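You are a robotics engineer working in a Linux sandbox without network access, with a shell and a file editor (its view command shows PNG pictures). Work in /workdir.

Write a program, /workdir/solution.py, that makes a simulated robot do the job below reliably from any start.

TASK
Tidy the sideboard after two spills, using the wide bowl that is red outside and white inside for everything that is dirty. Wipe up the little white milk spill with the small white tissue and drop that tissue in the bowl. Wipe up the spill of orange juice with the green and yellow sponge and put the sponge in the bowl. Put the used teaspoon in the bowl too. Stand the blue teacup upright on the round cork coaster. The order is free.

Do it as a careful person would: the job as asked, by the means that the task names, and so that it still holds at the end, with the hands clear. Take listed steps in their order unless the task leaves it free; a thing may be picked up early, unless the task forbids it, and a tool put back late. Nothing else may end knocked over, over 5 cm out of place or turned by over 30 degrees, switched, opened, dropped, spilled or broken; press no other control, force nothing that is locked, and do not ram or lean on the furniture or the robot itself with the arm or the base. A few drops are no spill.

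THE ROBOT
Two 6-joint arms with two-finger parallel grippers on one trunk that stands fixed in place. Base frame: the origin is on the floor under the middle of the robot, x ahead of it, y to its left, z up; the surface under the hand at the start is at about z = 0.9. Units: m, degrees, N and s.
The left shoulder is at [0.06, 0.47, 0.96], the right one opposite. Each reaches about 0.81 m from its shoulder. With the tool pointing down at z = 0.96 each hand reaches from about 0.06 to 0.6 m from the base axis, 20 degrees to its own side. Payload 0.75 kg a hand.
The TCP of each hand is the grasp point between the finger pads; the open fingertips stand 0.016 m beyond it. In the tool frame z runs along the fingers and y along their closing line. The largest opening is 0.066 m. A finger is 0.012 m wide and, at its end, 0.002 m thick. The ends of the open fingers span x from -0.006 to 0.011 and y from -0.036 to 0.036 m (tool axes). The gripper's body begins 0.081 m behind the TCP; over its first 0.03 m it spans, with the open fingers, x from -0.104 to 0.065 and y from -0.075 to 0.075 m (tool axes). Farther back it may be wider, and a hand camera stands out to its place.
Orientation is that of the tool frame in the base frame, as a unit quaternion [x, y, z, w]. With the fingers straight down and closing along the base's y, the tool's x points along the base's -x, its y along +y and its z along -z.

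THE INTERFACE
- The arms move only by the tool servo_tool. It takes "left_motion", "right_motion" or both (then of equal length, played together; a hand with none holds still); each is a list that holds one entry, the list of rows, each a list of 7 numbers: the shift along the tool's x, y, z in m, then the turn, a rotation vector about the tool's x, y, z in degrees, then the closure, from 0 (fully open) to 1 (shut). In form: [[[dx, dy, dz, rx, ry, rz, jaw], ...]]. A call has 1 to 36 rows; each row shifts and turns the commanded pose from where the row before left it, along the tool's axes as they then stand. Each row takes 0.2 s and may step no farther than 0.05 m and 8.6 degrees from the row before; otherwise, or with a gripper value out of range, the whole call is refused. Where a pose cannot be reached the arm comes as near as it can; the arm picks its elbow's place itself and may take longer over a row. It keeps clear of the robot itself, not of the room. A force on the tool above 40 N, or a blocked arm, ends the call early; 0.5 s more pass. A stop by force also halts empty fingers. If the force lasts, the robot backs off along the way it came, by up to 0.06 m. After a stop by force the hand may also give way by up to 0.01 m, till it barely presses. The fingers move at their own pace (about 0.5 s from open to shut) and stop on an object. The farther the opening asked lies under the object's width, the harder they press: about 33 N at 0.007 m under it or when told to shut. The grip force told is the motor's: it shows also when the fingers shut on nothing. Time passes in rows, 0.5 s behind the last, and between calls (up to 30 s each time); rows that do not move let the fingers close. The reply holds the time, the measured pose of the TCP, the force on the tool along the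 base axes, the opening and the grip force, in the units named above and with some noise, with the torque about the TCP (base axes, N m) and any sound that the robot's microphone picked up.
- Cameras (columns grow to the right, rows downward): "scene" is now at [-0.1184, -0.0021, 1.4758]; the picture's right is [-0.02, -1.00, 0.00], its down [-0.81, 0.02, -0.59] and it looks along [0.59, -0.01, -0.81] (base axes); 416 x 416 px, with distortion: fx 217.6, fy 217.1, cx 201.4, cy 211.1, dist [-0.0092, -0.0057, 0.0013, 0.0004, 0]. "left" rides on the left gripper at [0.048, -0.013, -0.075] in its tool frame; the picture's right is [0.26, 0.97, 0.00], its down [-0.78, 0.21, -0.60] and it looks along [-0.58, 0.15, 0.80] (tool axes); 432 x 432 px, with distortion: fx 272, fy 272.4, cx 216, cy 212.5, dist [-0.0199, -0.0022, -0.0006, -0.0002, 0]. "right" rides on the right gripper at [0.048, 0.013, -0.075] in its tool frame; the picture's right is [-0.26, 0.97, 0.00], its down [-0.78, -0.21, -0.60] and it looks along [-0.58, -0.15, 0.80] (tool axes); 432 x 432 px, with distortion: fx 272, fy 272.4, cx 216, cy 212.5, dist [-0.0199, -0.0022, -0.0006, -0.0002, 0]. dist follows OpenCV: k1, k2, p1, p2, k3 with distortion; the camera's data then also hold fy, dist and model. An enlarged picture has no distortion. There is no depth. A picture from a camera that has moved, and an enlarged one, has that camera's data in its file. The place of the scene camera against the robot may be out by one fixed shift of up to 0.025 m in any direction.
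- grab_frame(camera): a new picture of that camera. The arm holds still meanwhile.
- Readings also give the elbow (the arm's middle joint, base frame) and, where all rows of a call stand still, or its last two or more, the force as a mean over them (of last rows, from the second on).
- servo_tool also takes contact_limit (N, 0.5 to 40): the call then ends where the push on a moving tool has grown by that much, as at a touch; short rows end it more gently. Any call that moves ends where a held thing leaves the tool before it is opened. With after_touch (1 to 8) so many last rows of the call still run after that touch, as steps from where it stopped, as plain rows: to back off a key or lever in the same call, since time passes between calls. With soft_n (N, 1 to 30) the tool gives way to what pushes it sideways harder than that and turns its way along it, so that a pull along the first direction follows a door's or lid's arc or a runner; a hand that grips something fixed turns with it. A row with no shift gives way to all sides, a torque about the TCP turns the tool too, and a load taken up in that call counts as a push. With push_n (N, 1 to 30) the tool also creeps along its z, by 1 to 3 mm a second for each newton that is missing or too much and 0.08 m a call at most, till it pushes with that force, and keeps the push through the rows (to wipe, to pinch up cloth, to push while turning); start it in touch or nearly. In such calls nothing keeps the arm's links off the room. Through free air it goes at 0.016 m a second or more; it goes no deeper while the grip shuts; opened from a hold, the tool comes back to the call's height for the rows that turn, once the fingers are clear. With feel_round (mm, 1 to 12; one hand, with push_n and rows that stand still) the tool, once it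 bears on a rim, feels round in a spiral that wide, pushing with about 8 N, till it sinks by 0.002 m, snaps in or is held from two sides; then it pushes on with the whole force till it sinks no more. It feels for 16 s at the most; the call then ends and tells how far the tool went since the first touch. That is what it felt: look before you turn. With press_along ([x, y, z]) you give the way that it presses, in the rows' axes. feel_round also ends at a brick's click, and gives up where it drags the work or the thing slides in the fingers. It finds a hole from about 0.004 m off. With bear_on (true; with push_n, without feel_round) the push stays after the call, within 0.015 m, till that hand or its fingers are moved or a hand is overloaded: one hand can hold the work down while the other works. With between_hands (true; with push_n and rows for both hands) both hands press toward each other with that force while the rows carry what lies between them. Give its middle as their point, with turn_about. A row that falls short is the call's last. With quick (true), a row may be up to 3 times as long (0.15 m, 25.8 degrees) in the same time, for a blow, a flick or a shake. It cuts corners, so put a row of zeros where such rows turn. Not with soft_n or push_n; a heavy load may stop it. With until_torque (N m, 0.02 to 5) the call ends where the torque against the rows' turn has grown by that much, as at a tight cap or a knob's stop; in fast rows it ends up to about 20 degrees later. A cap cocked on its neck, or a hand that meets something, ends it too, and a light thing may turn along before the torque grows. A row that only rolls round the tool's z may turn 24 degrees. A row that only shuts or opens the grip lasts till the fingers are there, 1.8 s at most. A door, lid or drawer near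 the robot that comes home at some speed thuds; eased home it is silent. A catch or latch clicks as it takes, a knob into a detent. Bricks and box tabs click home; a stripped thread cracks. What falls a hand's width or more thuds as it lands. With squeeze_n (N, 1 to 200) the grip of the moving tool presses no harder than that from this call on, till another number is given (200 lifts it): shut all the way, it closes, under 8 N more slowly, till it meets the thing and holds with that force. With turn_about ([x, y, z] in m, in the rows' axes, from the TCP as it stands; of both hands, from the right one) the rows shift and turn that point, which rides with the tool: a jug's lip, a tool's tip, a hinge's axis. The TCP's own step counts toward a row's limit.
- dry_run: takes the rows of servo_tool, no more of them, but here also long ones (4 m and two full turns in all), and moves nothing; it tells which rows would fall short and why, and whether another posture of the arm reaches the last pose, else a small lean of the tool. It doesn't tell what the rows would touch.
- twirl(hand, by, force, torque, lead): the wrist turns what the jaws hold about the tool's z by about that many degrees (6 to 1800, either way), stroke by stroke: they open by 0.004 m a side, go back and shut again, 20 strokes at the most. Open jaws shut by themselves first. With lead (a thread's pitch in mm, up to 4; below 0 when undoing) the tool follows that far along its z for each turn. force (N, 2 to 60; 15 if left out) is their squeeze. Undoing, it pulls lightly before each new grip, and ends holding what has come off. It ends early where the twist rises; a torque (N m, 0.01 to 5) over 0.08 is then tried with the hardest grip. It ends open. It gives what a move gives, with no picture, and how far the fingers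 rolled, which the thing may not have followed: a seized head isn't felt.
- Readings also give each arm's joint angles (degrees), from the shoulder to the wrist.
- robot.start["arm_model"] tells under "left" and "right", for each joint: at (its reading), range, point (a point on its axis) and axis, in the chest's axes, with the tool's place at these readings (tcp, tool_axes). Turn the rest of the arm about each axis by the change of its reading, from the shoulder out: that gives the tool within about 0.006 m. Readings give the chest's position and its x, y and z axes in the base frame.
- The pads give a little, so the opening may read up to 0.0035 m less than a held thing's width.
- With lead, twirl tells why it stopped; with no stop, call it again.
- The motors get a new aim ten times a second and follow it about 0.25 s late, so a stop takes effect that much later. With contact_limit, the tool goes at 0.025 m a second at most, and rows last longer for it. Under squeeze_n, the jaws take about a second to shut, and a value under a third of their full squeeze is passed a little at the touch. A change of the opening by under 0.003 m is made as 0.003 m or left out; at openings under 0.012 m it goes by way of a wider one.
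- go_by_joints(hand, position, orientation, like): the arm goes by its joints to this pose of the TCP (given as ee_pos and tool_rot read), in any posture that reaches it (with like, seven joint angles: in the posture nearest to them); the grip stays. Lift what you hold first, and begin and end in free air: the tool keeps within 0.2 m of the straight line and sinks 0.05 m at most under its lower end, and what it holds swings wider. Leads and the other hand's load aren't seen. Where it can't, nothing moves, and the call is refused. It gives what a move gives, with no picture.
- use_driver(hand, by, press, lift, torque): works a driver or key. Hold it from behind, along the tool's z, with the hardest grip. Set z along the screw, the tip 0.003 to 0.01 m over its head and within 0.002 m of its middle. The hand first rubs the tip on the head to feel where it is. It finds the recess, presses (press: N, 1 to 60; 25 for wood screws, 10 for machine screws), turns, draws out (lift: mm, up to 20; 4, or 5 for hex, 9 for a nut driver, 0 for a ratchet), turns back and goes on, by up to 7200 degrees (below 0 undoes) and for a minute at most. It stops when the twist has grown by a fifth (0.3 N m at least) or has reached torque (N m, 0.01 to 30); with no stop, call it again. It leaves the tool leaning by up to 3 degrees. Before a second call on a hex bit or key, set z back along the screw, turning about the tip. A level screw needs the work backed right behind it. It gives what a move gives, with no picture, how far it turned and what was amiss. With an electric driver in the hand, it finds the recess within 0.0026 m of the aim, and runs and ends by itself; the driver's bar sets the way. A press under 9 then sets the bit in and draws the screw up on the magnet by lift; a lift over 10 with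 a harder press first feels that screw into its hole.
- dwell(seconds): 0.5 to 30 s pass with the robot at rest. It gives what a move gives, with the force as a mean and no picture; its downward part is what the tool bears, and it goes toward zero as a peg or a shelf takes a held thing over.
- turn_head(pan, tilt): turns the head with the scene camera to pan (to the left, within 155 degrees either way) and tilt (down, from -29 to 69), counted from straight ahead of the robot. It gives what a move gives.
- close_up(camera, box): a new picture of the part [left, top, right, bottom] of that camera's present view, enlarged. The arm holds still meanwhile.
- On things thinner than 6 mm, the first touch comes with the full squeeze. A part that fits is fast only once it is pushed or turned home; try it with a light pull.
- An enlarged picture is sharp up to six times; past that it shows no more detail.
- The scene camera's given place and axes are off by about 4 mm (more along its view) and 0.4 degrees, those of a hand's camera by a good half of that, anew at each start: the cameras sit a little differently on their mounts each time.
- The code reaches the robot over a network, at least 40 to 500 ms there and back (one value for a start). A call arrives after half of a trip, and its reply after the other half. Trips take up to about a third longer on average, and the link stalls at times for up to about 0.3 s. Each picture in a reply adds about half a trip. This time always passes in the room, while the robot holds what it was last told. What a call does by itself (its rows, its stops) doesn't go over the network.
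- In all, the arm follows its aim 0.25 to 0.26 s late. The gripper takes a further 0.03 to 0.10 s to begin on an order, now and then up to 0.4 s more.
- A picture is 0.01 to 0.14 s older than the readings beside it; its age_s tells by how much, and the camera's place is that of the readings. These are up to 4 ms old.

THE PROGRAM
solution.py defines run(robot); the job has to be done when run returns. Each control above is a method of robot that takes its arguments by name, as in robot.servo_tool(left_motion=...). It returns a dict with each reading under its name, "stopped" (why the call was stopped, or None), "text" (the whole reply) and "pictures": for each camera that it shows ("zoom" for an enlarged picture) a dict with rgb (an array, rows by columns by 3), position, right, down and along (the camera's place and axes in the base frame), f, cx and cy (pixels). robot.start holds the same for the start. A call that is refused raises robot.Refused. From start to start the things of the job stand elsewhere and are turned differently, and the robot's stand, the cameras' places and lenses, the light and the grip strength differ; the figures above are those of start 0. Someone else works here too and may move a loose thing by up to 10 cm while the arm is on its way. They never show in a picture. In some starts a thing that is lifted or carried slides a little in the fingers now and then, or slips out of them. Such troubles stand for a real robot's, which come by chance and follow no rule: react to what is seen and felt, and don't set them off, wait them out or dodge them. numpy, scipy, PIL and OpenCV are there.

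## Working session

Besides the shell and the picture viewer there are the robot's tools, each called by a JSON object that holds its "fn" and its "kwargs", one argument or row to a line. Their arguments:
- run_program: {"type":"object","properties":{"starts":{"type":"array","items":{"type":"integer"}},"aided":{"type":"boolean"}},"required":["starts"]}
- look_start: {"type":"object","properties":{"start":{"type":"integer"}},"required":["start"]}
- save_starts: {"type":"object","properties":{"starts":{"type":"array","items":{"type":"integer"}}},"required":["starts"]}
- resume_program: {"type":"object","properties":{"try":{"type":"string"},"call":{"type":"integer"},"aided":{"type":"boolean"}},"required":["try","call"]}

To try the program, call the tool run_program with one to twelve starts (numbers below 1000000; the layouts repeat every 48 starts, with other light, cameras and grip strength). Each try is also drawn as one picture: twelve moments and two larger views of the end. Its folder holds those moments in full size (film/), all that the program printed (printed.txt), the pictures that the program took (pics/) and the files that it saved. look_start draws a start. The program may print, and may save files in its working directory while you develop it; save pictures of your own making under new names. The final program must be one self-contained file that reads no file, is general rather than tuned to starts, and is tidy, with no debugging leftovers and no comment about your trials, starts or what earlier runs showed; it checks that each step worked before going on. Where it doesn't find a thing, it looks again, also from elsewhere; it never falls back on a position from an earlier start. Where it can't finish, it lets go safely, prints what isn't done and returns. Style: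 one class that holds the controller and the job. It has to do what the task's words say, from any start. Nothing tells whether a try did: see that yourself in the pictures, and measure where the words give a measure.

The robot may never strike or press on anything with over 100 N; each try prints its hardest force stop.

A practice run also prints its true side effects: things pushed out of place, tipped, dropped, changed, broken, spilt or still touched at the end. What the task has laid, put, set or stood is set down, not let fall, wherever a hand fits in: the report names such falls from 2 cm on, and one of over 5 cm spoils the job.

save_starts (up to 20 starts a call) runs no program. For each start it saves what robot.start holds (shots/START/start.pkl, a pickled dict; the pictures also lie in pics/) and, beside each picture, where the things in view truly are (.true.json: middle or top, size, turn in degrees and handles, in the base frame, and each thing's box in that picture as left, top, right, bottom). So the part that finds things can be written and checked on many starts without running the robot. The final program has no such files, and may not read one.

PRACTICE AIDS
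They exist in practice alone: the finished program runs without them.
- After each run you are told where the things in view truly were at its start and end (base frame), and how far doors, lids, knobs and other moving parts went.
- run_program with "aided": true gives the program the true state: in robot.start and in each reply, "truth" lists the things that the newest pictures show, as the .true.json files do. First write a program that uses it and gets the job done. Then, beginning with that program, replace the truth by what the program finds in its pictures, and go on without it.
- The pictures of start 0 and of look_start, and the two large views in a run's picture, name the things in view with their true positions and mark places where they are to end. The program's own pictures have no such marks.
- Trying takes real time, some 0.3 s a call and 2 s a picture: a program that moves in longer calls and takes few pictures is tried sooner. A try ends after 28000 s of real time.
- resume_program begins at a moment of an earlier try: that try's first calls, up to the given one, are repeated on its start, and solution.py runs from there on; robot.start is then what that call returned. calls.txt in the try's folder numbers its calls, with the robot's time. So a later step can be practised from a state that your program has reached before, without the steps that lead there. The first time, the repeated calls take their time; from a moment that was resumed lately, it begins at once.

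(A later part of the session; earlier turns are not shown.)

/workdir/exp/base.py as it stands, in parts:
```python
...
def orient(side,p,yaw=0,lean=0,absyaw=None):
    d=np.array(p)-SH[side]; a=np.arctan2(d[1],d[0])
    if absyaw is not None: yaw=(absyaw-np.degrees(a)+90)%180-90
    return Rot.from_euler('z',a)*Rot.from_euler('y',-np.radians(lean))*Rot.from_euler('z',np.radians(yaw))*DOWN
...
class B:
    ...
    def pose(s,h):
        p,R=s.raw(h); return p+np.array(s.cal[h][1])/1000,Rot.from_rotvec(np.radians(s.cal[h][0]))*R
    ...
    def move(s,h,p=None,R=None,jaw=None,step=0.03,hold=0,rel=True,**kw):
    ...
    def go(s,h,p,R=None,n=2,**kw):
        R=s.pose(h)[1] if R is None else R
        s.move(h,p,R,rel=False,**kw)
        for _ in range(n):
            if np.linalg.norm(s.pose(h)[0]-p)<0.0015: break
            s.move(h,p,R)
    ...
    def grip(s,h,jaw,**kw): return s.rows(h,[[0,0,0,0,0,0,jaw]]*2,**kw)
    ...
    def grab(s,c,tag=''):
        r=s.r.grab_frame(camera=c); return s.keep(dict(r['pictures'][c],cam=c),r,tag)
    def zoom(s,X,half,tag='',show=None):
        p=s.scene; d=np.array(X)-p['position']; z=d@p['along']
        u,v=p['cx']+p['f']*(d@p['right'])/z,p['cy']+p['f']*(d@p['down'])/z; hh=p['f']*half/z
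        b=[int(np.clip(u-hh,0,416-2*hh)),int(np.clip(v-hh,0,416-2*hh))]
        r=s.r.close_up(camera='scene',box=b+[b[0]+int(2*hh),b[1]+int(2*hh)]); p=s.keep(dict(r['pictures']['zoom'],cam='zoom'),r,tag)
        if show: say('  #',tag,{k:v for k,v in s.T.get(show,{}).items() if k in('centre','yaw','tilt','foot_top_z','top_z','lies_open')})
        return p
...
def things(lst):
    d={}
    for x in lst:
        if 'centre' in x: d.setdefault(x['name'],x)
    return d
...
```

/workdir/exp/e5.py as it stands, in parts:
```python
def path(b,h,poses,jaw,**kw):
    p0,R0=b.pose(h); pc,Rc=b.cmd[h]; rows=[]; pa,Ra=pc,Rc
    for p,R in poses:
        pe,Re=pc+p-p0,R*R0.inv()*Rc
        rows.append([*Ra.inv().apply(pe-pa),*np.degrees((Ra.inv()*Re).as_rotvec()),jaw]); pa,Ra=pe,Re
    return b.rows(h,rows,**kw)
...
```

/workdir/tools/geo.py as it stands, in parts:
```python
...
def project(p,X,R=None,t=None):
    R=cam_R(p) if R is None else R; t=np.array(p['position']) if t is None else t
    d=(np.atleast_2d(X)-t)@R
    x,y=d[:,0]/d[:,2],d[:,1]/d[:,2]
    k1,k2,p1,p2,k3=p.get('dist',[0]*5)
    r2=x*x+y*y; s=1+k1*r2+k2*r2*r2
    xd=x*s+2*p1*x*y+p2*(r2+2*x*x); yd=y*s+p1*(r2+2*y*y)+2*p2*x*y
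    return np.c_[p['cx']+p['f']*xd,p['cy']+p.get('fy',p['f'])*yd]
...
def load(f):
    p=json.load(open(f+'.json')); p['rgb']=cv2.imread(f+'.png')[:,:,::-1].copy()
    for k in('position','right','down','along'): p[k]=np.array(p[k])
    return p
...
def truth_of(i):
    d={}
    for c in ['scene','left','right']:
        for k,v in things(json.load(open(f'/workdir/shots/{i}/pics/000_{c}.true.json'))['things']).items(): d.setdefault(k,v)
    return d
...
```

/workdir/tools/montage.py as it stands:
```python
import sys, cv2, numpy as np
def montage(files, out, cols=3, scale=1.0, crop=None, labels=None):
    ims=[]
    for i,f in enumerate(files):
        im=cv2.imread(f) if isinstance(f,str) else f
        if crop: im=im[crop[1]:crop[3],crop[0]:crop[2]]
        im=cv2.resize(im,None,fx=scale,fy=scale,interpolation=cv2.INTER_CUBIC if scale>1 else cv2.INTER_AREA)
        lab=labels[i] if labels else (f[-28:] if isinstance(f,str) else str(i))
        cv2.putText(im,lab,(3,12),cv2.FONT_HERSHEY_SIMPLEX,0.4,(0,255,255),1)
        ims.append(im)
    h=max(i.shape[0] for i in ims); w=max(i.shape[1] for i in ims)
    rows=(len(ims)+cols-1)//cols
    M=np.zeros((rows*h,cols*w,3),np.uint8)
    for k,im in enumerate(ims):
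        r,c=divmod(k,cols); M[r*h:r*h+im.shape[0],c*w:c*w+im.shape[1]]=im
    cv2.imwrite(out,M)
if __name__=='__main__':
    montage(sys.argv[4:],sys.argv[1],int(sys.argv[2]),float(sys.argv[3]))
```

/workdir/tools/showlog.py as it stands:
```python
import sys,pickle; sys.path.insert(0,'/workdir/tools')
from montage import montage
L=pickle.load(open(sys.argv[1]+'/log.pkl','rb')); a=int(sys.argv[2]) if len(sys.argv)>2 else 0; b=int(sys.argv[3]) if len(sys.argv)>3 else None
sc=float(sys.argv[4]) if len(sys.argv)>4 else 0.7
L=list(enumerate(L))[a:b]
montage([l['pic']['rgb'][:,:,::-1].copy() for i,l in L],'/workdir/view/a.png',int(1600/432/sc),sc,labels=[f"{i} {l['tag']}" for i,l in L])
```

View /workdir/view/a.png

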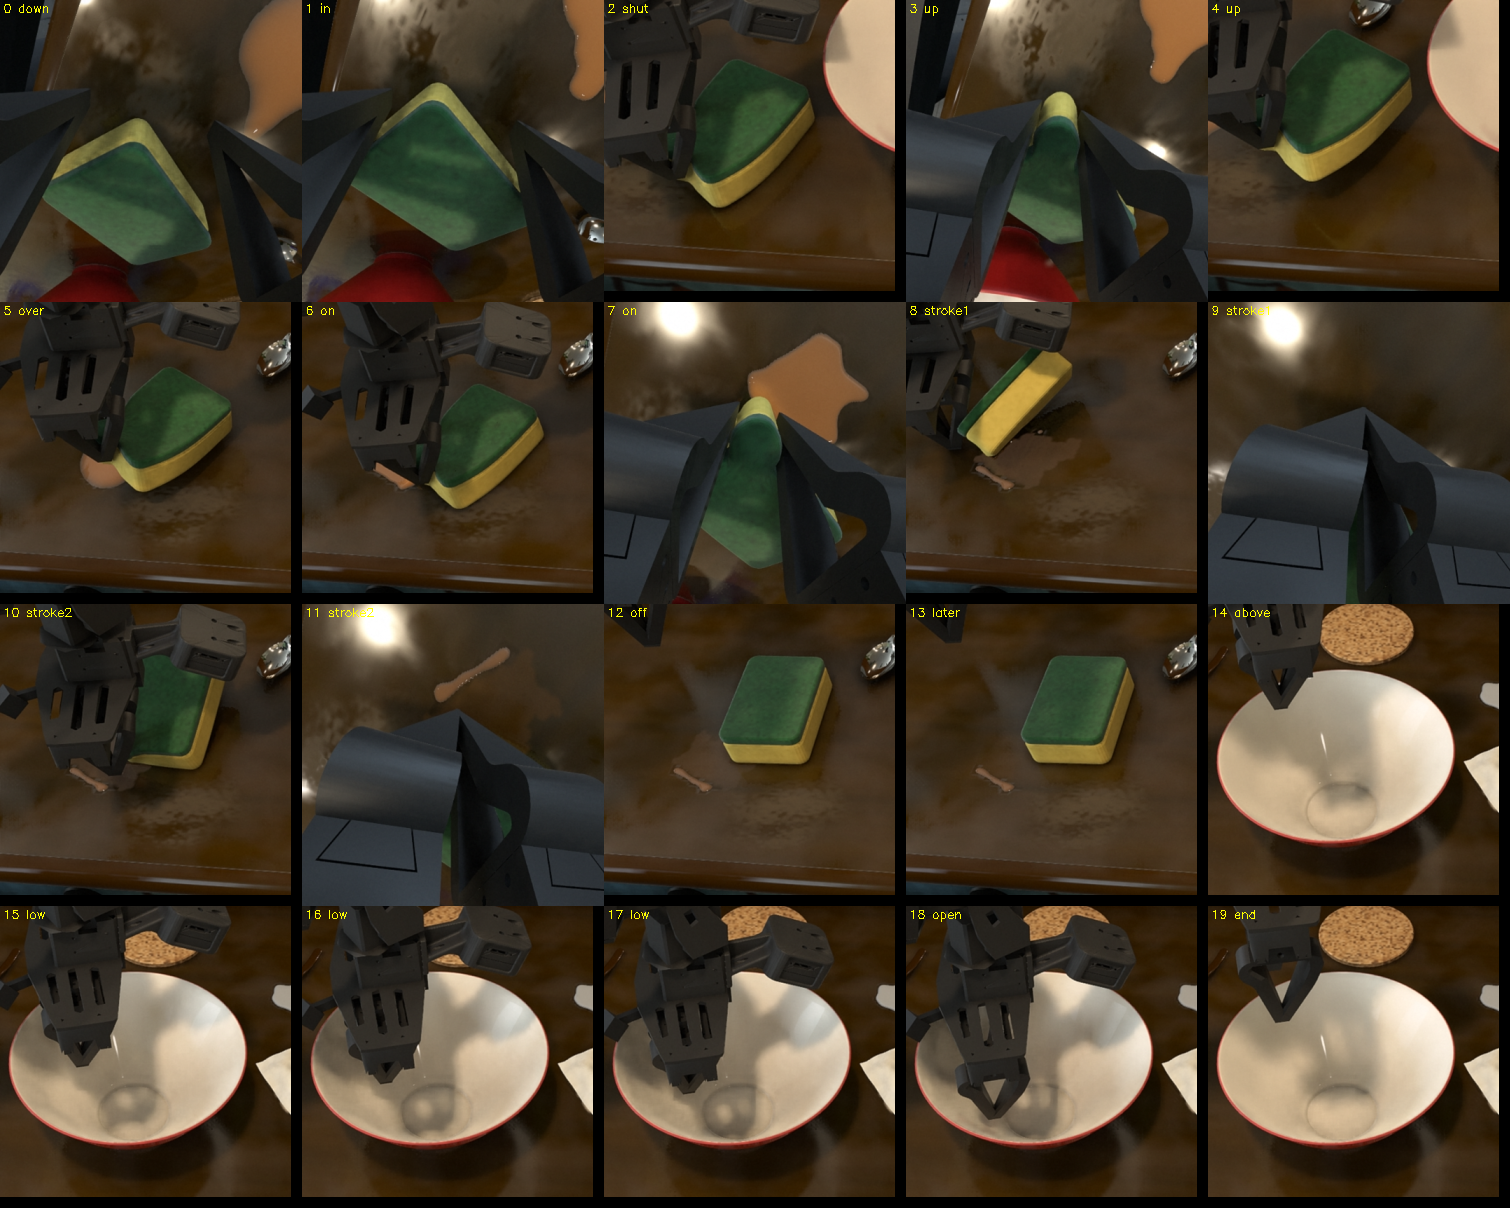

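```bash
cd /workdir; cat > exp/e10.py <<'EOF'
def run(robot):
    b=B(robot,{'left':([1.1,-0.8,-0.7],[-1.5,-1.2,-2.5]),'right':([-2.3,-1.8,2],[2,8,-8])}); b.scene=robot.start['pictures']['scene']
    T=things(robot.start['truth']); h='left'; b.T=T; J=np.array([0.344,0.361,0.9]); bowl=np.array(T['noodle bowl']['centre'])*[1,1,0]
    k=np.array(b.T['sponge']['corners'])[:,:2]; e=max([k[1]-k[0],k[2]-k[1]],key=np.linalg.norm); c,yaw=np.r_[k.mean(0),0.9],np.arctan2(e[1],e[0])
    u=np.array([np.cos(yaw),np.sin(yaw),0]); v=np.cross(Z,u)
    su,sv=max([(a,k) for a in(1,-1) for k in(1,-1)],key=lambda s:(s[0]*0.048*u+s[1]*0.0325*v)[1])
    u,v=su*u,sv*v; corner=c+0.048*u+0.0325*v; out=(u+v)/2**.5; side=(v-u)/2**.5
    p=corner+0.020*Z
    R=orient(h,p,absyaw=np.degrees(np.arctan2(out[1],out[0])))
    b.go(h,p+0.06*Z-0.005*out,R,n=1,jaw=0); b.move(h,p-0.005*out,R,step=0.01); b.move(h,p-0.005*out,R)
    b.move(h,p-0.034*out,R,step=0.006); b.grab(h,'in'); b.grip(h,1); b.grip(h,1); b.zoom(c,0.1,'shut','sponge')
    p=b.pose(h)[0]; b.move(h,p+0.04*Z,step=0.01); b.grab(h,'up'); b.zoom(c,0.1,'up','sponge')
    y=R.apply([0,1,0]); sg=np.sign(np.cross(y,-out)[2]); R2=Rot.from_rotvec(-sg*y*np.radians(15))*R
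    o=0.035*out+0.024*Z
    a=J+o+0.05*out
    b.go(h,a+0.03*Z,R2,n=1); b.zoom(J,0.12,'over','sponge'); b.move(h,a,R2,step=0.008); b.move(h,a,R2); b.zoom(J,0.12,'on','sponge')
    for d,tag in((-0.11*out,'push'),(0*out,'pull'),(-0.05*out+0.04*side,'side'),(-0.05*out-0.04*side,'side'),(-0.05*out-0.006*Z,'low'),(-0.006*Z,'pull'),(-0.08*out-0.006*Z,'push'),(-0.05*out+0.04*side-0.006*Z,'side')):
        b.move(h,a+d,R2,step=0.01); b.zoom(J,0.12,tag,'sponge')
    b.grab(h,'end')
    b.move(h,a+0.15*Z,R2); b.zoom(J,0.12,'off','sponge')
    p=bowl+0.033*out+1.05*Z; R3=Rot.from_rotvec(-sg*y*np.radians(15))*orient(h,p,absyaw=np.degrees(np.arctan2(out[1],out[0])))
    b.go(h,p,R3,n=1); b.zoom(bowl+0.97*Z,0.12,'above','sponge')
    for z in(0.975,0.96):
        p[2]=z; b.move(h,p,R3,step=0.008); b.zoom(bowl+0.97*Z,0.12,'low','sponge')
    b.grip(h,0.0); b.zoom(bowl+0.97*Z,0.12,'open','sponge'); b.move(h,p+0.12*Z+0.05*out); b.zoom(bowl+0.97*Z,0.12,'end','sponge'); b.zoom(J,0.12,'later','sponge')
EOF
cat exp/base.py exp/e10.py > solution.py
```

```text
(no output)
```

{"fn": "run_program", "kwargs": {
  "starts": [9],
  "aided": true
}}

```text
start 9: the program ran to its end; ended at 63 s after 49 calls; force stops 0; side effects: none; picture: runs/014_start9/film.png
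truly, at the start (base frame, m): small tissue middle [0.409, -0.083, 0.905], its own corners [[0.348, -0.063, 0.9], [0.39, -0.151, 0.9], [0.475, -0.113, 0.906], [0.429, -0.017, 0.9]], 92% lying open; noodle bowl middle [0.356, 0.087, 0.942], turned -177.0 degrees; teaspoon middle [0.502, 0.252, 0.907], turned 167.0 degrees; sponge middle [0.318, 0.257, 0.916]; teacup middle [0.31, -0.232, 0.931], turned -7.0 degrees; coaster top [0.604, 0.093, 0.906], turned 22.0 degrees; purple towel middle [0.578, -0.568, 1.111], its own corners [[0.589, -0.306, 0.903], [0.48, -0.881, 0.906], [0.689, -0.922, 1.101], [0.701, -0.26, 1.101]], 24% lying open; spare vacuum jug middle [0.595, -0.405, 1.067], turned 107.0 degrees; spare vacuum jug middle [0.595, -0.58, 1.067], turned 107.0 degrees; spare vacuum jug middle [0.594, -0.755, 1.055], turned 107.0 degrees; coaster middle [0.604, 0.093, 0.903], turned 22.0 degrees
truly, at the end (base frame, m): small tissue middle [0.409, -0.083, 0.905], its own corners [[0.348, -0.063, 0.9], [0.39, -0.151, 0.9], [0.475, -0.113, 0.906], [0.429, -0.017, 0.9]], 92% lying open; noodle bowl middle [0.357, 0.087, 0.942], turned -178.0 degrees; teaspoon middle [0.502, 0.252, 0.907], turned 167.0 degrees; sponge middle [0.359, 0.1, 0.95]; teacup middle [0.31, -0.232, 0.931], turned -7.0 degrees; coaster top [0.604, 0.093, 0.906], turned 22.0 degrees; purple towel middle [0.578, -0.568, 1.111], its own corners [[0.589, -0.306, 0.903], [0.48, -0.881, 0.906], [0.689, -0.922, 1.101], [0.701, -0.26, 1.101]], 24% lying open; spare vacuum jug middle [0.595, -0.405, 1.067], turned 107.0 degrees; spare vacuum jug middle [0.595, -0.58, 1.067], turned 107.0 degrees; coaster middle [0.604, 0.093, 0.903], turned 22.0 degrees; spare vacuum jug middle [0.594, -0.755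, 1.055], turned 107.0 degrees; centre drawer middle [0.404, -0.089, 0.748], slid to 0.0 (shut 0.0, open 0.268); jug end drawer middle [0.404, 0.455, 0.748], slid to 0.0 (shut 0.0, open 0.268)
truly, parts that move: jug end drawer slides from 0 (shut) to 268 (open) mm: 0 at the start, 0 to 0 on the way, 0 at the end; centre drawer slides from 0 (shut) to 268 (open) mm: 0 at the start, 0 to 0 on the way, 0 at the end; water jug lid turns from 0 (shut) to 80 (open) degrees: -0 at the start, -0 to -0 on the way, -0 at the end
```

```bash
cd /workdir; cut -c1-170 runs/014_start9/log.txt | sed 's/lag \[[^]]*\]//' | tail -42; python tools/showlog.py runs/014_start9 0 25 0.7
```

```text
l 8.8 aim [0.301 0.276 0.92 ] err [-1.9  1.2 -2.3]  F [-8.  8. -3.] g 0.0659 0.0 
l 12.2 at [0.2993 0.2762 0.918 ]  F [-3.  2.  3.] g 0.0099 32.5 
l 13.4 at [0.2994 0.2762 0.918 ]  F [-3.  2.  2.] g 0.0099 33.1 
  # shut {'centre': [0.32, 0.253, 0.918], 'top_z': 0.939}
l 15.7 aim [0.299 0.276 0.958] err [  0.2  -0.4 -10. ]  F [ 1.  0. -9.] g 0.0099 31.9 
  # up {'centre': [0.321, 0.253, 0.942], 'top_z': 0.965}
l 18.7 aim [0.32  0.443 0.954] err [-0.4 -2.1 -3.2]  F [13. -4. -2.] g 0.0099 31.5 
l 19.8 aim [0.32  0.443 0.954] err [-1.4  2.2 -2.4]  F [ 2. -0. -7.] g 0.0099 31.9 
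  # over {'centre': [0.338, 0.424, 0.939], 'top_z': 0.971}
l 21.9 aim [0.32  0.443 0.924] err [ 1.7 -1.   9. ]  F [0. 1. 8.] g 0.0096 31.2 
l 22.9 aim [0.32  0.443 0.924] err [-0.4 -0.8 -0.5]  F [ 0. -0.  8.] g 0.0096 31.3 
  # on {'centre': [0.342, 0.421, 0.919], 'top_z': 0.943}
l 26.5 aim [0.351 0.337 0.924] err [-2.3  4.4 -1.1]  F [-12.   8.  -1.] g 0.0096 31.3 
  # push {'centre': [0.371, 0.321, 0.919], 'top_z': 0.943}
l 30.0 aim [0.32  0.443 0.924] err [ 3.8 -6.4 -4.8]  F [12. -6.  2.] g 0.0096 31.8 
  # pull {'centre': [0.344, 0.411, 0.917], 'top_z': 0.94}
l 32.5 aim [0.372 0.406 0.924] err [-2.9  5.1  3.7]  F [-12.   5.  -1.] g 0.0096 31.4 
  # side {'centre': [0.388, 0.386, 0.921], 'top_z': 0.948}
l 35.5 aim [0.296 0.383 0.924] err [ 3.6 -1.  -2.8]  F [12. -4.  3.] g 0.0096 31.2 
  # side {'centre': [0.326, 0.364, 0.918], 'top_z': 0.942}
l 37.6 aim [0.334 0.395 0.918] err [-7.3 -1.7  2.6]  F [-12.   4.   3.] g 0.0096 30.9 
  # low {'centre': [0.344, 0.367, 0.917], 'top_z': 0.941}
l 40.1 aim [0.32  0.443 0.918] err [ 6.9 -3.9 -2. ]  F [11. -7.  5.] g 0.0096 31.4 
  # pull {'centre': [0.346, 0.412, 0.916], 'top_z': 0.937}
l 43.1 aim [0.343 0.366 0.918] err [-1.2  9.2  3. ]  F [-12.   9.  -1.] g 0.0096 31.1 
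  # push {'centre': [0.363, 0.352, 0.918], 'top_z': 0.942}
l 45.3 aim [0.372 0.406 0.918] err [-5.1 -7.4 -0.3]  F [-12.   1.   4.] g 0.0096 31.3 
  # side {'centre': [0.382, 0.37, 0.916], 'top_z': 0.938}
l 48.3 aim [0.32  0.443 1.074] err [  6.7   2.1 -11. ]  F [ 1. -1. -8.] g 0.0096 30.6 
  # off {'centre': [0.346, 0.424, 1.049], 'top_z': 1.084}
l 51.8 aim [0.347 0.119 1.05 ] err [3.5 3.8 3. ]  F [-15.  18. -11.] g 0.0096 30.9 
l 52.9 aim [0.347 0.119 1.05 ] err [ 0.5 -2.   0.5]  F [-14.  20. -12.] g 0.0096 30.8 
  # above {'centre': [0.368, 0.097, 1.035], 'top_z': 1.07}
l 56.3 aim [0.347 0.119 0.975] err [ -2.8  -1.7 -12.7]  F [ 13. -16.   5.] g 0.0093 30.7 
  # low {'centre': [0.365, 0.097, 0.95], 'top_z': 0.982}
l 57.8 aim [0.347 0.119 0.96 ] err [-2.1 -2.1 -1. ]  F [ 12. -19.   4.] g 0.0093 30.4 
  # low {'centre': [0.366, 0.097, 0.948], 'top_z': 0.978}
l 59.9 at [0.345  0.1177 0.9593]  F [ 5. -8. -1.] g 0.0659 0.0 
  # open {'centre': [0.362, 0.097, 0.951], 'top_z': 0.981}
l 62.2 aim [0.333 0.167 1.08 ] err [ 4.3 -3.9 -4.4]  F [ 0. -1. -8.] g 0.0659 0.2 
  # end {'centre': [0.359, 0.1, 0.95], 'top_z': 0.983}
  # later {'centre': [0.359, 0.1, 0.95], 'top_z': 0.983}
```

View /workdir/view/a.png

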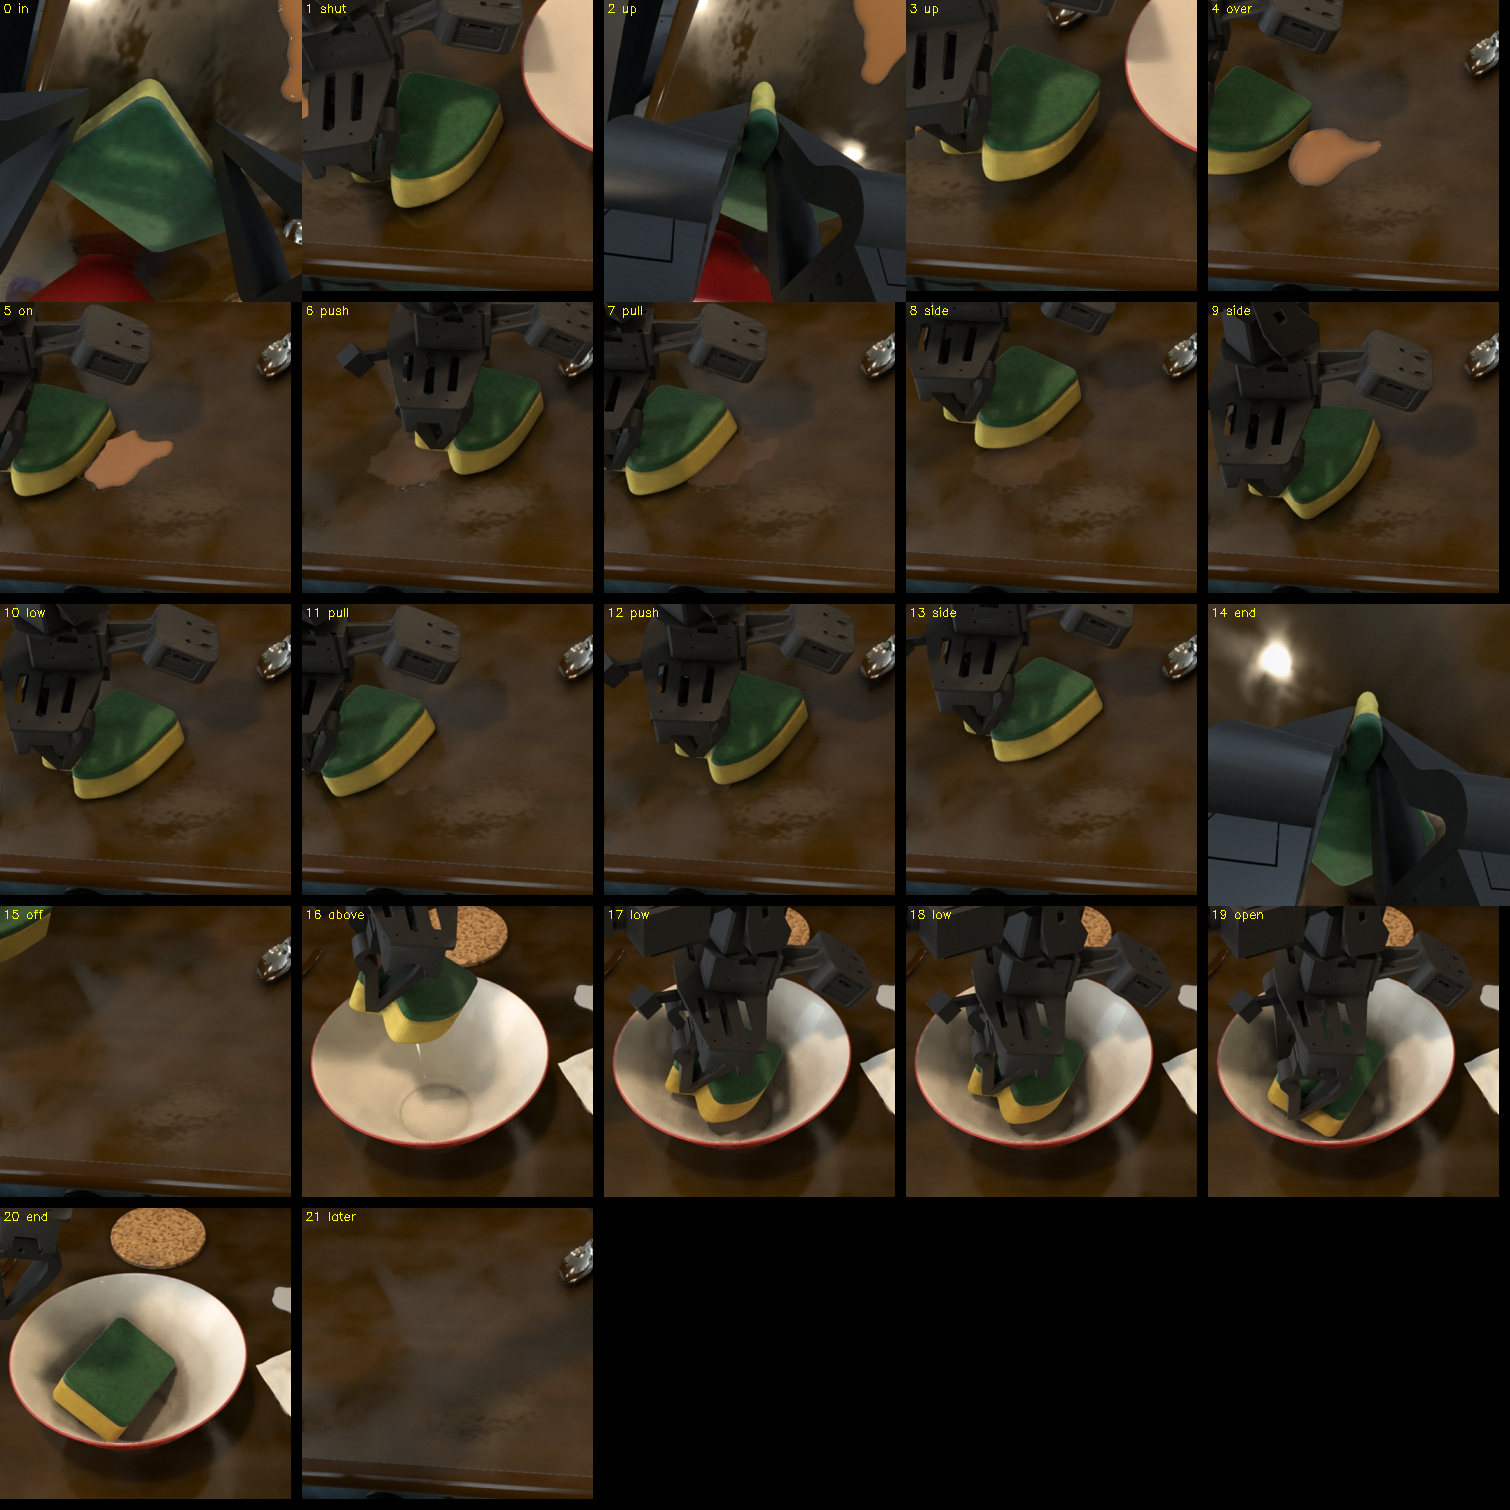

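```bash
cd /workdir
cat > exp/an3.py <<'EOF'
import sys; sys.path.insert(0,'/workdir/tools')
from geo import *
np.set_printoptions(suppress=True,precision=3,linewidth=200)
s=pickle.load(open('shots/0/start.pkl','rb'))
for j in s['arm_model']['left']['joints'] if 'joints' in s['arm_model']['left'] else s['arm_model']['left']: print(j)
for i in range(40):
    T=truth_of(i); o=[]
    b=np.array(T['noodle bowl']['centre'][:2])
    sp=T.get('teaspoon'); jug=np.array(T['small tissue']['centre'][:2])+[0.123,0.707]
    if sp:
        c=np.array(sp['centre'][:2]); d=c-[0.06,0.47]; rel=(sp['yaw']-np.degrees(np.arctan2(d[1],d[0]))+180)%360-180
        print(i,'b',b,'spoon',c,'r %.2f rel %4d jug %.2f bowl %.2f'%(np.linalg.norm(d),rel,np.linalg.norm(c-jug),np.linalg.norm(c-b)),T.get('water jug',{}).get('yaw',''))
EOF
python exp/an3.py
cat > exp/an4.py <<'EOF'
import sys,glob; sys.path.insert(0,'/workdir/tools')
from geo import *
from montage import montage
ims=[]
for d in sorted(glob.glob('runs/011_*')):
    L=pickle.load(open(d+'/log.pkl','rb')); w=L[0]['pic']; out=np.zeros((400,1000,3),np.uint8); g=[]
    X,Y=np.meshgrid(0.8-np.arange(400)*0.0016,0.85-np.arange(1000)*0.0016,indexing='ij'); P=np.c_[X.ravel(),Y.ravel(),np.full(X.size,0.9)]
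    uv=project(w,P).reshape(400,1000,2).astype(np.float32); W=cv2.remap(w['rgb'],uv,None,cv2.INTER_LINEAR)
    for l in L[1:4]:
        p=l['pic']; uv=project(p,P).reshape(400,1000,2).astype(np.float32); ok=((uv>=0)&(uv<=415)).all(2); im=cv2.remap(p['rgb'],uv,None,cv2.INTER_LINEAR)
        g.append(np.median(im[ok]/(W[ok]+0.5),0)); out[ok]=im[ok]
    print(d,np.round(g,2).tolist(),p['rgb'].shape,np.allclose(p['along'],w['along']))
    ims.append(out[:,:,::-1].copy())
montage(ims,'view/a.png',2,0.8)
EOF
python exp/an4.py
```

```text
at
range
point
axis
slides
tcp
tool_axes
0 b [0.344 0.038] spoon [0.536 0.386] r 0.48 rel  -85 jug 0.19 bowl 0.40 
1 b [0.42 0.09] spoon [0.573 0.368] r 0.52 rel  -41 jug 0.26 bowl 0.32 
2 b [0.37 0.09] spoon [0.422 0.249] r 0.42 rel -127 jug 0.39 bowl 0.17 
3 b [0.315 0.095] spoon [0.472 0.271] r 0.46 rel  110 jug 0.36 bowl 0.24 
4 b [0.414 0.12 ] spoon [0.506 0.408] r 0.45 rel -172 jug 0.22 bowl 0.30 
5 b [ 0.313 -0.104] spoon [0.484 0.173] r 0.52 rel  -75 jug 0.26 bowl 0.33 -11.0
6 b [0.37 0.19] spoon [0.549 0.35 ] r 0.50 rel  -12 jug 0.37 bowl 0.24 
7 b [0.42 0.09] spoon [0.507 0.304] r 0.48 rel  128 jug 0.33 bowl 0.23 
8 b [0.37 0.09] spoon [0.444 0.446] r 0.38 rel  -80 jug 0.20 bowl 0.36 
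9 b [0.356 0.087] spoon [0.502 0.252] r 0.49 rel -166 jug 0.37 bowl 0.22 
10 b [0.375 0.082] spoon [0.536 0.274] r 0.51 rel -172 jug 0.35 bowl 0.25 
11 b [0.37 0.09] spoon [0.49  0.373] r 0.44 rel  -42 jug 0.25 bowl 0.31 
12 b [0.37 0.04] spoon [0.568 0.352] r 0.52 rel  -84 jug 0.22 bowl 0.37 
13 b [ 0.37 -0.01] spoon [0.579 0.25 ] r 0.56 rel  -28 jug 0.28 bowl 0.33 
14 b [0.37 0.09] spoon [0.474 0.426] r 0.42 rel  -82 jug 0.21 bowl 0.35 -11.0
15 b [0.34  0.085] spoon [0.532 0.438] r 0.47 rel  148 jug 0.19 bowl 0.40 
16 b [0.37 0.09] spoon [0.585 0.382] r 0.53 rel  139 jug 0.25 bowl 0.36 -11.0
17 b [0.37 0.14] spoon [0.526 0.428] r 0.47 rel  175 jug 0.25 bowl 0.33 
18 b [0.334 0.081] spoon [0.491 0.414] r 0.43 rel   74 jug 0.21 bowl 0.37 
19 b [0.348 0.042] spoon [0.548 0.35 ] r 0.50 rel -142 jug 0.22 bowl 0.37 
20 b [0.37 0.09] spoon [0.565 0.364] r 0.52 rel  -51 jug 0.26 bowl 0.34 
21 b [0.42 0.04] spoon [0.586 0.357] r 0.54 rel   99 jug 0.22 bowl 0.36 
22 b [ 0.37  -0.115] spoon [0.571 0.066] r 0.65 rel  106 jug 0.36 bowl 0.27 -11.0
23 b [0.313 0.052] spoon [0.544 0.346] r 0.50 rel  151 jug 0.23 bowl 0.37 
24 b [0.37 0.09] spoon [0.472 0.404] r 0.42 rel  169 jug 0.23 bowl 0.33 -11.0
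25 b [0.36  0.187] spoon [0.545 0.524] r 0.49 rel  -51 jug 0.20 bowl 0.38 -11.0
26 b [0.37 0.04] spoon [0.585 0.329] r 0.54 rel   60 jug 0.25 bowl 0.36 
27 b [ 0.37 -0.01] spoon [0.473 0.312] r 0.44 rel -155 jug 0.22 bowl 0.34 
28 b [ 0.37 -0.01] spoon [0.612 0.238] r 0.60 rel  -86 jug 0.30 bowl 0.35 
29 b [0.37 0.04] spoon [0.46  0.205] r 0.48 rel   37 jug 0.38 bowl 0.19 
30 b [0.37 0.09] spoon [0.576 0.283] r 0.55 rel   37 jug 0.34 bowl 0.28 
31 b [0.37 0.19] spoon [0.595 0.412] r 0.54 rel  -16 jug 0.32 bowl 0.32 -11.0
32 b [0.386 0.087] spoon [0.635 0.246] r 0.62 rel  -92 jug 0.38 bowl 0.30 
33 b [0.37 0.04] spoon [0.541 0.373] r 0.49 rel   70 jug 0.20 bowl 0.37 
34 b [ 0.37 -0.01] spoon [0.561 0.243] r 0.55 rel  -21 jug 0.28 bowl 0.32 
35 b [0.348 0.09 ] spoon [0.503 0.358] r 0.46 rel  104 jug 0.27 bowl 0.31 
36 b [ 0.37 -0.11] spoon [0.596 0.159] r 0.62 rel   22 jug 0.27 bowl 0.35 -11.0
37 b [0.347 0.186] spoon [0.547 0.344] r 0.50 rel   27 jug 0.38 bowl 0.25 
38 b [ 0.37 -0.01] spoon [0.469 0.171] r 0.51 rel  131 jug 0.36 bowl 0.21 
39 b [0.37 0.09] spoon [0.482 0.374] r 0.43 rel -135 jug 0.25 bowl 0.31 
runs/011_start0 [[1.01, 0.99, 0.97], [0.97, 0.96, 0.92], [0.99, 0.98, 0.97]] (416, 416, 3) True
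runs/011_start21 [[0.97, 0.97, 0.96], [0.99, 0.99, 0.96], [0.99, 0.99, 0.99]] (416, 416, 3) True
runs/011_start22 [[0.99, 0.99, 0.96], [0.99, 0.99, 0.96], [0.99, 0.99, 0.99]] (416, 416, 3) True
runs/011_start25 [[1.01, 1.01, 0.99], [0.99, 0.98, 0.94], [0.99, 0.98, 0.98]] (416, 416, 3) True
runs/011_start29 [[0.98, 0.97, 0.95], [0.99, 0.98, 0.93], [0.99, 0.99, 0.99]] (416, 416, 3) True
runs/011_start32 [[0.97, 0.97, 0.96], [0.96, 0.96, 0.91], [1.01, 1.01, 1.01]] (416, 416, 3) True
runs/011_start38 [[1.0, 0.99, 0.98], [0.99, 0.98, 0.93], [0.97, 0.96, 0.96]] (416, 416, 3) True
runs/011_start4 [[0.99, 0.99, 0.97], [0.99, 0.98, 0.92], [0.96, 0.96, 0.97]] (416, 416, 3) False
runs/011_start5 [[0.99, 0.98, 0.95], [0.96, 0.95, 0.89], [0.99, 0.98, 0.98]] (416, 416, 3) True
runs/011_start6 [[1.0, 0.99, 0.99], [0.97, 0.96, 0.91], [0.99, 0.99, 0.98]] (416, 416, 3) True
```

View /workdir/view/a.png

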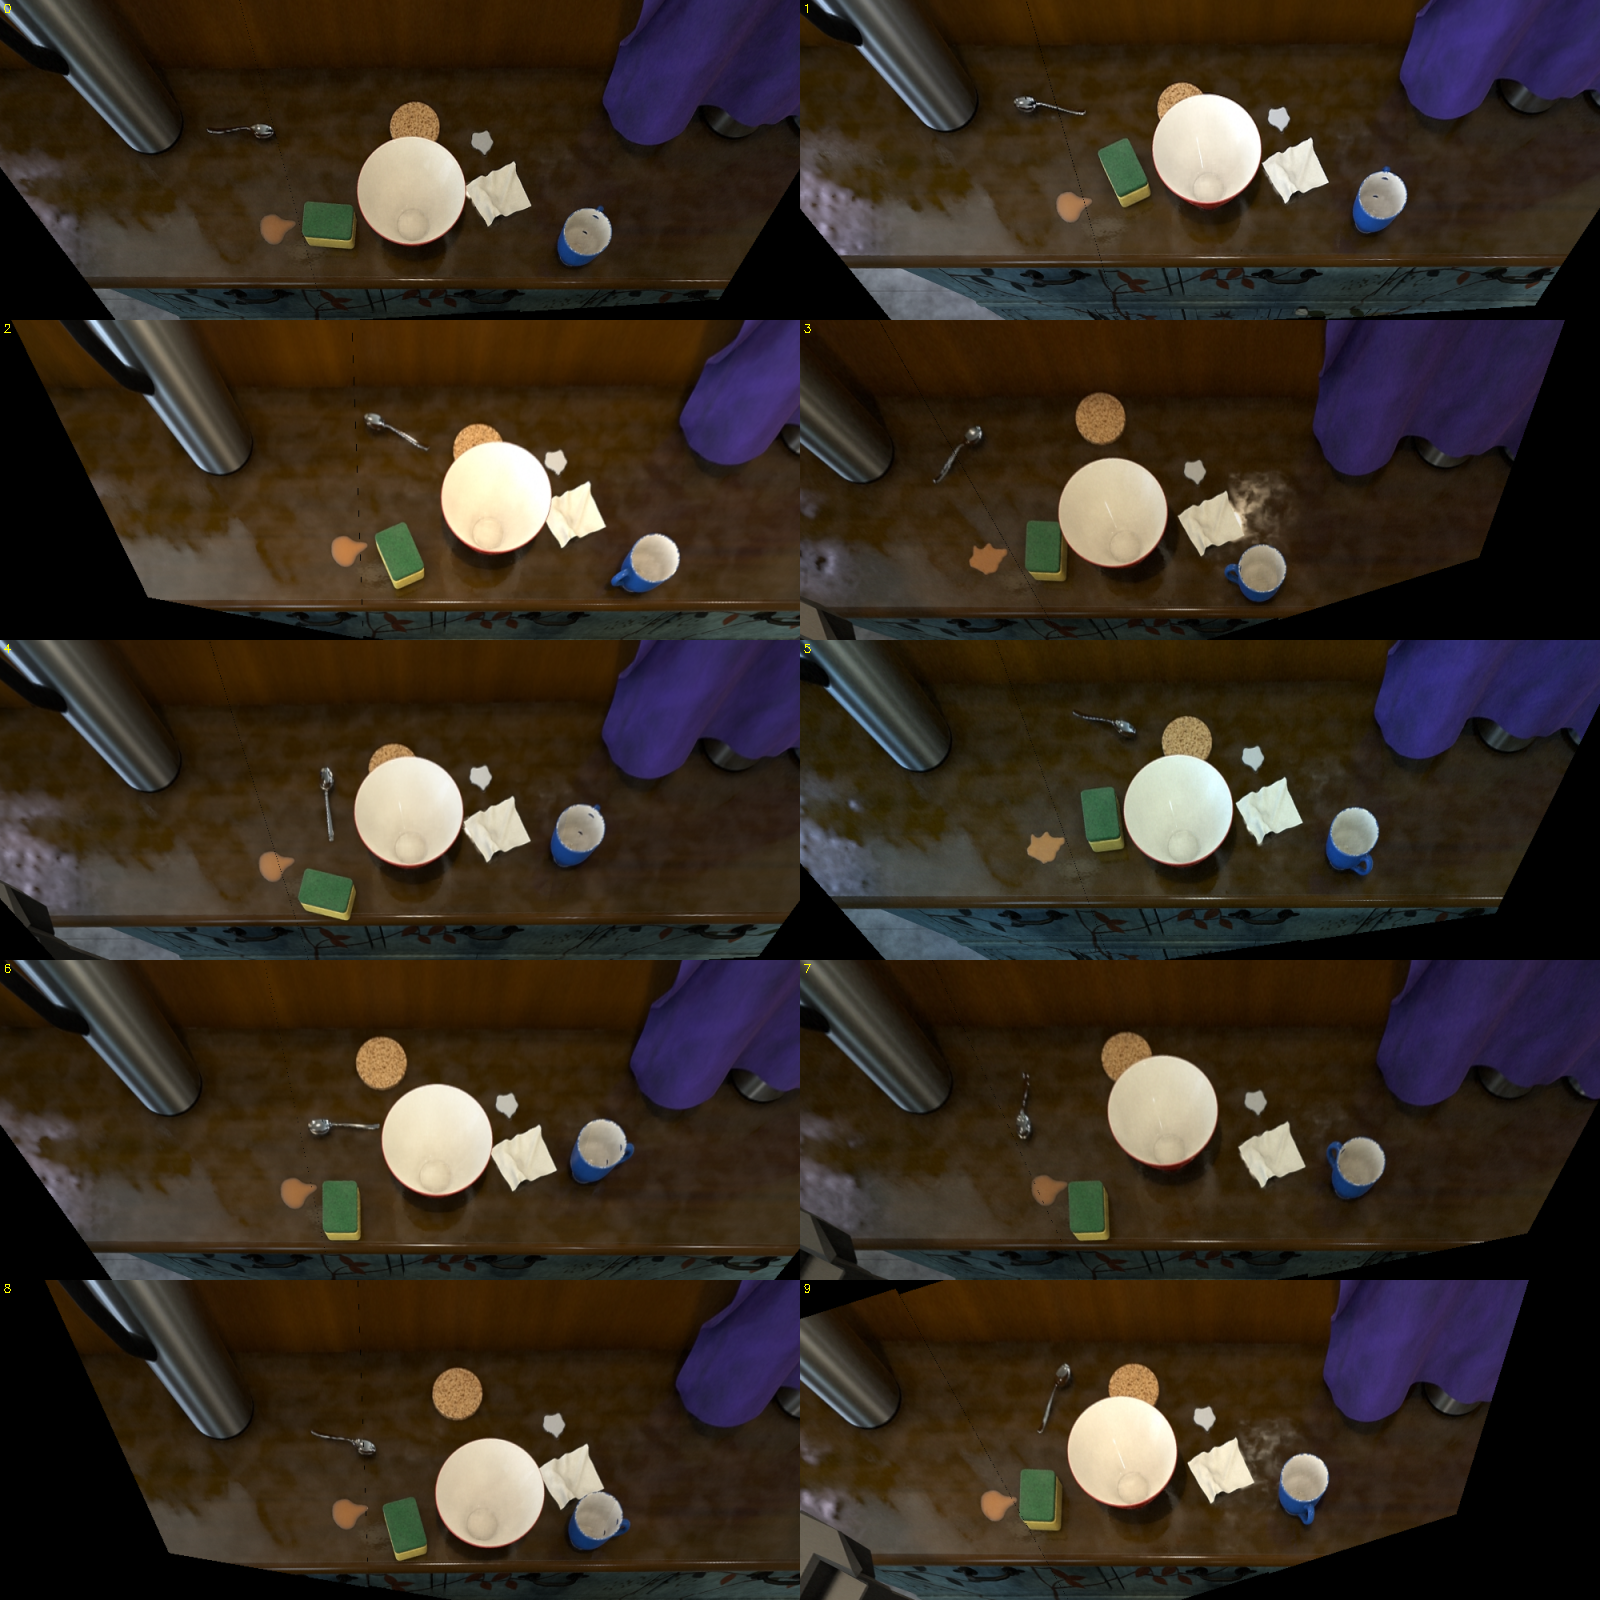

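```bash
cd /workdir; python - <<'EOF'
import pickle,numpy as np
np.set_printoptions(suppress=True,precision=3,linewidth=200)
s=pickle.load(open('shots/0/start.pkl','rb'))
m=s['arm_model']['right']
for k in m: print(k,np.array(m[k]).tolist())
print({k:(v if not hasattr(v,'shape') or v.size<9 else v.shape) for k,v in s['pictures']['left'].items()})
for i in range(0,40,4):
    s=pickle.load(open(f'shots/{i}/start.pkl','rb')); print(i,s['left_ee_pos'],s['right_ee_pos'],s['left_joint angles'],s['chest position'],s['head pan, tilt'],s['arm_model']['left']['point'][1])
EOF
cat exp/an1.py | head -40
```

```text
at [-0.02, -19.22, 0.0, 90.76, -0.01, 108.88, -0.17]
range [[-175.0, 175.0], [-104.0, 70.0], [0.0, 0.0], [2.0, 178.0], [-175.0, 175.0], [-105.0, 126.0], [-175.0, 175.0]]
point [[0.06, -0.47, -0.0481], [0.06, -0.47, 0.0], [0.06, -0.47, 0.0], [0.0175, -0.47, 0.3029], [0.2072, -0.4701, 0.3662], [0.302, -0.4701, 0.3979], [0.3013, -0.4701, 0.2931]]
axis [[0.0, 0.0, 1.0], [0.0004, 1.0, 0.0], [0.0, 0.0, 0.0], [0.0004, 1.0, 0.0], [0.9485, -0.0003, 0.3166], [0.0004, 1.0, -0.0002], [-0.0074, -0.0002, -1.0]]
slides [False, False, False, False, False, False, False]
tcp [0.3006, -0.4701, 0.1981]
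tool_axes [[-1.0, -0.0017, 0.0066], [-0.0017, 1.0, -0.0002], [-0.0066, -0.0002, -1.0]]
{'position': array([0.21 , 0.122, 1.247]), 'right': array([-0.256,  0.967,  0.011]), 'down': array([0.778, 0.199, 0.595]), 'along': array([ 0.573,  0.161, -0.803]), 'f': 272.0, 'cx': 216.0, 'cy': 212.5, 'fy': 272.4, 'dist': array([-0.02 , -0.002, -0.001, -0.   ,  0.   ]), 'model': 'radial', 'age_s': 0.037, 'rgb': (432, 432, 3)}
0 [0.2572, 0.1352, 1.1715] [0.3006, -0.4701, 1.1581] [59.5, 12.0, 0.0, 52.3, -0.1, 116.4, 59.4] [-0.0002, -0.0001, 0.96] [-1.3, 53.9] [0.06, 0.47, 0.0]
4 [0.2856, 0.2103, 1.1722] [0.3005, -0.4698, 1.1582] [49.0, 1.7, 0.0, 65.9, -0.1, 112.9, 49.0] [-0.0, 0.0, 0.9601] [0.3, 48.0] [0.06, 0.47, 0.0]
8 [0.2991, 0.1905, 1.1942] [0.3004, -0.4702, 1.1583] [49.4, 9.6, 0.0, 50.8, 0.0, 120.2, 49.4] [0.0002, 0.0002, 0.96] [5.0, 39.3] [0.06, 0.47, 0.0]
12 [0.253, 0.1425, 1.1722] [0.3008, -0.4695, 1.1582] [59.5, 9.8, 0.0, 55.3, 0.1, 115.4, 59.4] [0.0, -0.0, 0.96] [4.6, 56.4] [0.06, 0.47, 0.0]
16 [0.3142, 0.277, 1.173] [0.3009, -0.4701, 1.1585] [37.2, -3.4, 0.0, 72.0, 0.0, 111.9, 37.2] [0.0002, -0.0001, 0.9601] [1.8, 40.8] [0.06, 0.47, 0.0]
20 [0.3002, 0.1887, 1.172] [0.3006, -0.47, 1.1582] [49.4, 7.4, 0.0, 58.6, 0.2, 114.6, 49.3] [-0.0, -0.0001, 0.96] [1.2, 41.8] [0.06, 0.47, 0.0]
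24 [0.3036, 0.2889, 1.1724] [0.3007, -0.4706, 1.1582] [36.7, -6.5, 0.0, 75.5, 0.0, 111.5, 36.6] [0.0002, -0.0, 0.9599] [6.2, 54.3] [0.06, 0.47, 0.0]
28 [0.2659, 0.1163, 1.1714] [0.2608, -0.1265, 1.1716] [59.8, 17.8, 0.0, 43.6, 0.0, 119.3, 59.7] [-0.0002, 0.0001, 0.9599] [-7.9, 46.2] [0.06, 0.47, 0.0]
32 [0.259, 0.1314, 1.172] [0.3007, -0.4702, 1.158] [59.4, 13.0, 0.0, 50.7, 0.2, 116.8, 59.4] [-0.0001, -0.0001, 0.96] [2.6, 45.1] [0.06, 0.47, 0.0]
36 [0.3004, 0.4698, 1.1682] [0.2981, -0.1925, 1.1722] [0.1, -18.6, 0.0, 88.2, -0.1, 110.9, 0.1] [-0.0001, -0.0001, 0.96] [-10.8, 50.8] [0.06, 0.47, 0.0]
import sys; sys.path.insert(0,'/workdir/tools')
from fit import *; from montage import montage
np.set_printoptions(precision=1,suppress=True,linewidth=160)
res={}
for st in(0,3,9):
    L=pickle.load(open(f'runs/005_start{st}/log.pkl','rb')); T=truth_of(st); M=marks(T)
    print('start',st)
    groups={'h0':[1,2,3],'h20':[5],'h-20':[7]}
    for g,idx in groups.items():
        p=L[idx[0]]['pic']; R0,t0=cam_R(p),p['position']
        O=[(collect(L[i]['pic'],M,R0,t0),L[i]['pic']['f']) for i in idx]
        def fun(x): return np.r_[np.concatenate([resid(o,Rot.from_rotvec(np.radians(x[:3])).as_matrix()@R0,t0+x[3:]/1000,f) for o,f in O if o])/3,x[:3]/0.4,x[3:]/15]
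        x=np.zeros(6)
        for fs in(5,1,0.3): x=least_squares(fun,x,loss='cauchy',f_scale=fs,x_scale=[1,1,1,10,10,10]).x
        print(g,x,np.median(np.abs(fun(x)))*3,[o[0] for oo,_ in O for o in oo])
        if g=='h0': Rs,ts=Rot.from_rotvec(np.radians(x[:3])).as_matrix()@R0,t0+x[3:]/1000
    y0=T['small tissue']['centre'][1]; x0=T['small tissue']['centre'][0]
    for name,col,i,c in(('milk','white',3,[x0+0.11,y0]),('juice','orange',1,[x0-0.08,y0+0.44]),('tissue','white',3,[x0,y0])):
        p=L[i]['pic']; z=0.903 if name=='tissue' else 0.901
        P=min([hit(Rs,ts,rays(p,e['pts']),z)[0] for e in edge_points(masks(p['rgb'])[col],p['rgb']) if len(e['pts'])>10],key=lambda P:np.linalg.norm(P.mean(0)-c))
        print(name,P.mean(0)*1000,np.ptp(P,axis=0)*1000)
        if name!='tissue': M.append((name,col,z,sd_poly(P)))
    out=[]
    for l in L:
        p=l['pic']; h=p['cam']
        if h not in('left','right'): continue
        R0,t0=cam_R(p),p['position']; obs=collect(p,M,R0,t0)
        out.append(dict(h=h,R0=R0,t0=t0,obs=[(o[0],o[3]) for o in obs],state=l['state'],f=p['f']))
        if len(obs)<2: continue
        tcp=np.array(l['state'][h+'_ee_pos'])
        def pose(x):
            D=Rot.from_rotvec(np.radians(x[:3])).as_matrix(); return D@R0,tcp+D@(t0-tcp)+x[3:]/1000
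        fun=lambda x: np.r_[resid(obs,*pose(x),p['f'])/3,x[:3]/5,x[3:]/15]
        x=np.zeros(6)
        for fs in(5,1,0.3): r=least_squares(fun,x,loss='cauchy',f_scale=fs,x_scale=[1,1,1,3,3,3]); x=r.x
        sg=np.sqrt(np.diag(np.linalg.inv(r.jac.T@r.jac)))
        Rt=Rot.from_quat(l['state'][h+'_tool_rot'])
        if sg[:3].max()<1.0: print(h[0],np.array(l['state'][h+'_joint angles'])[[0,1,3,4,5,6]].round(0),'rot',x[:3],'tool',Rt.inv().apply(x[:3]),'d',x[3:],'sg %.1f'%sg[:3].max(),'%.1f'%(np.median(np.abs(fun(x)))*3),''.join(o[0][:2] for o in obs))
```

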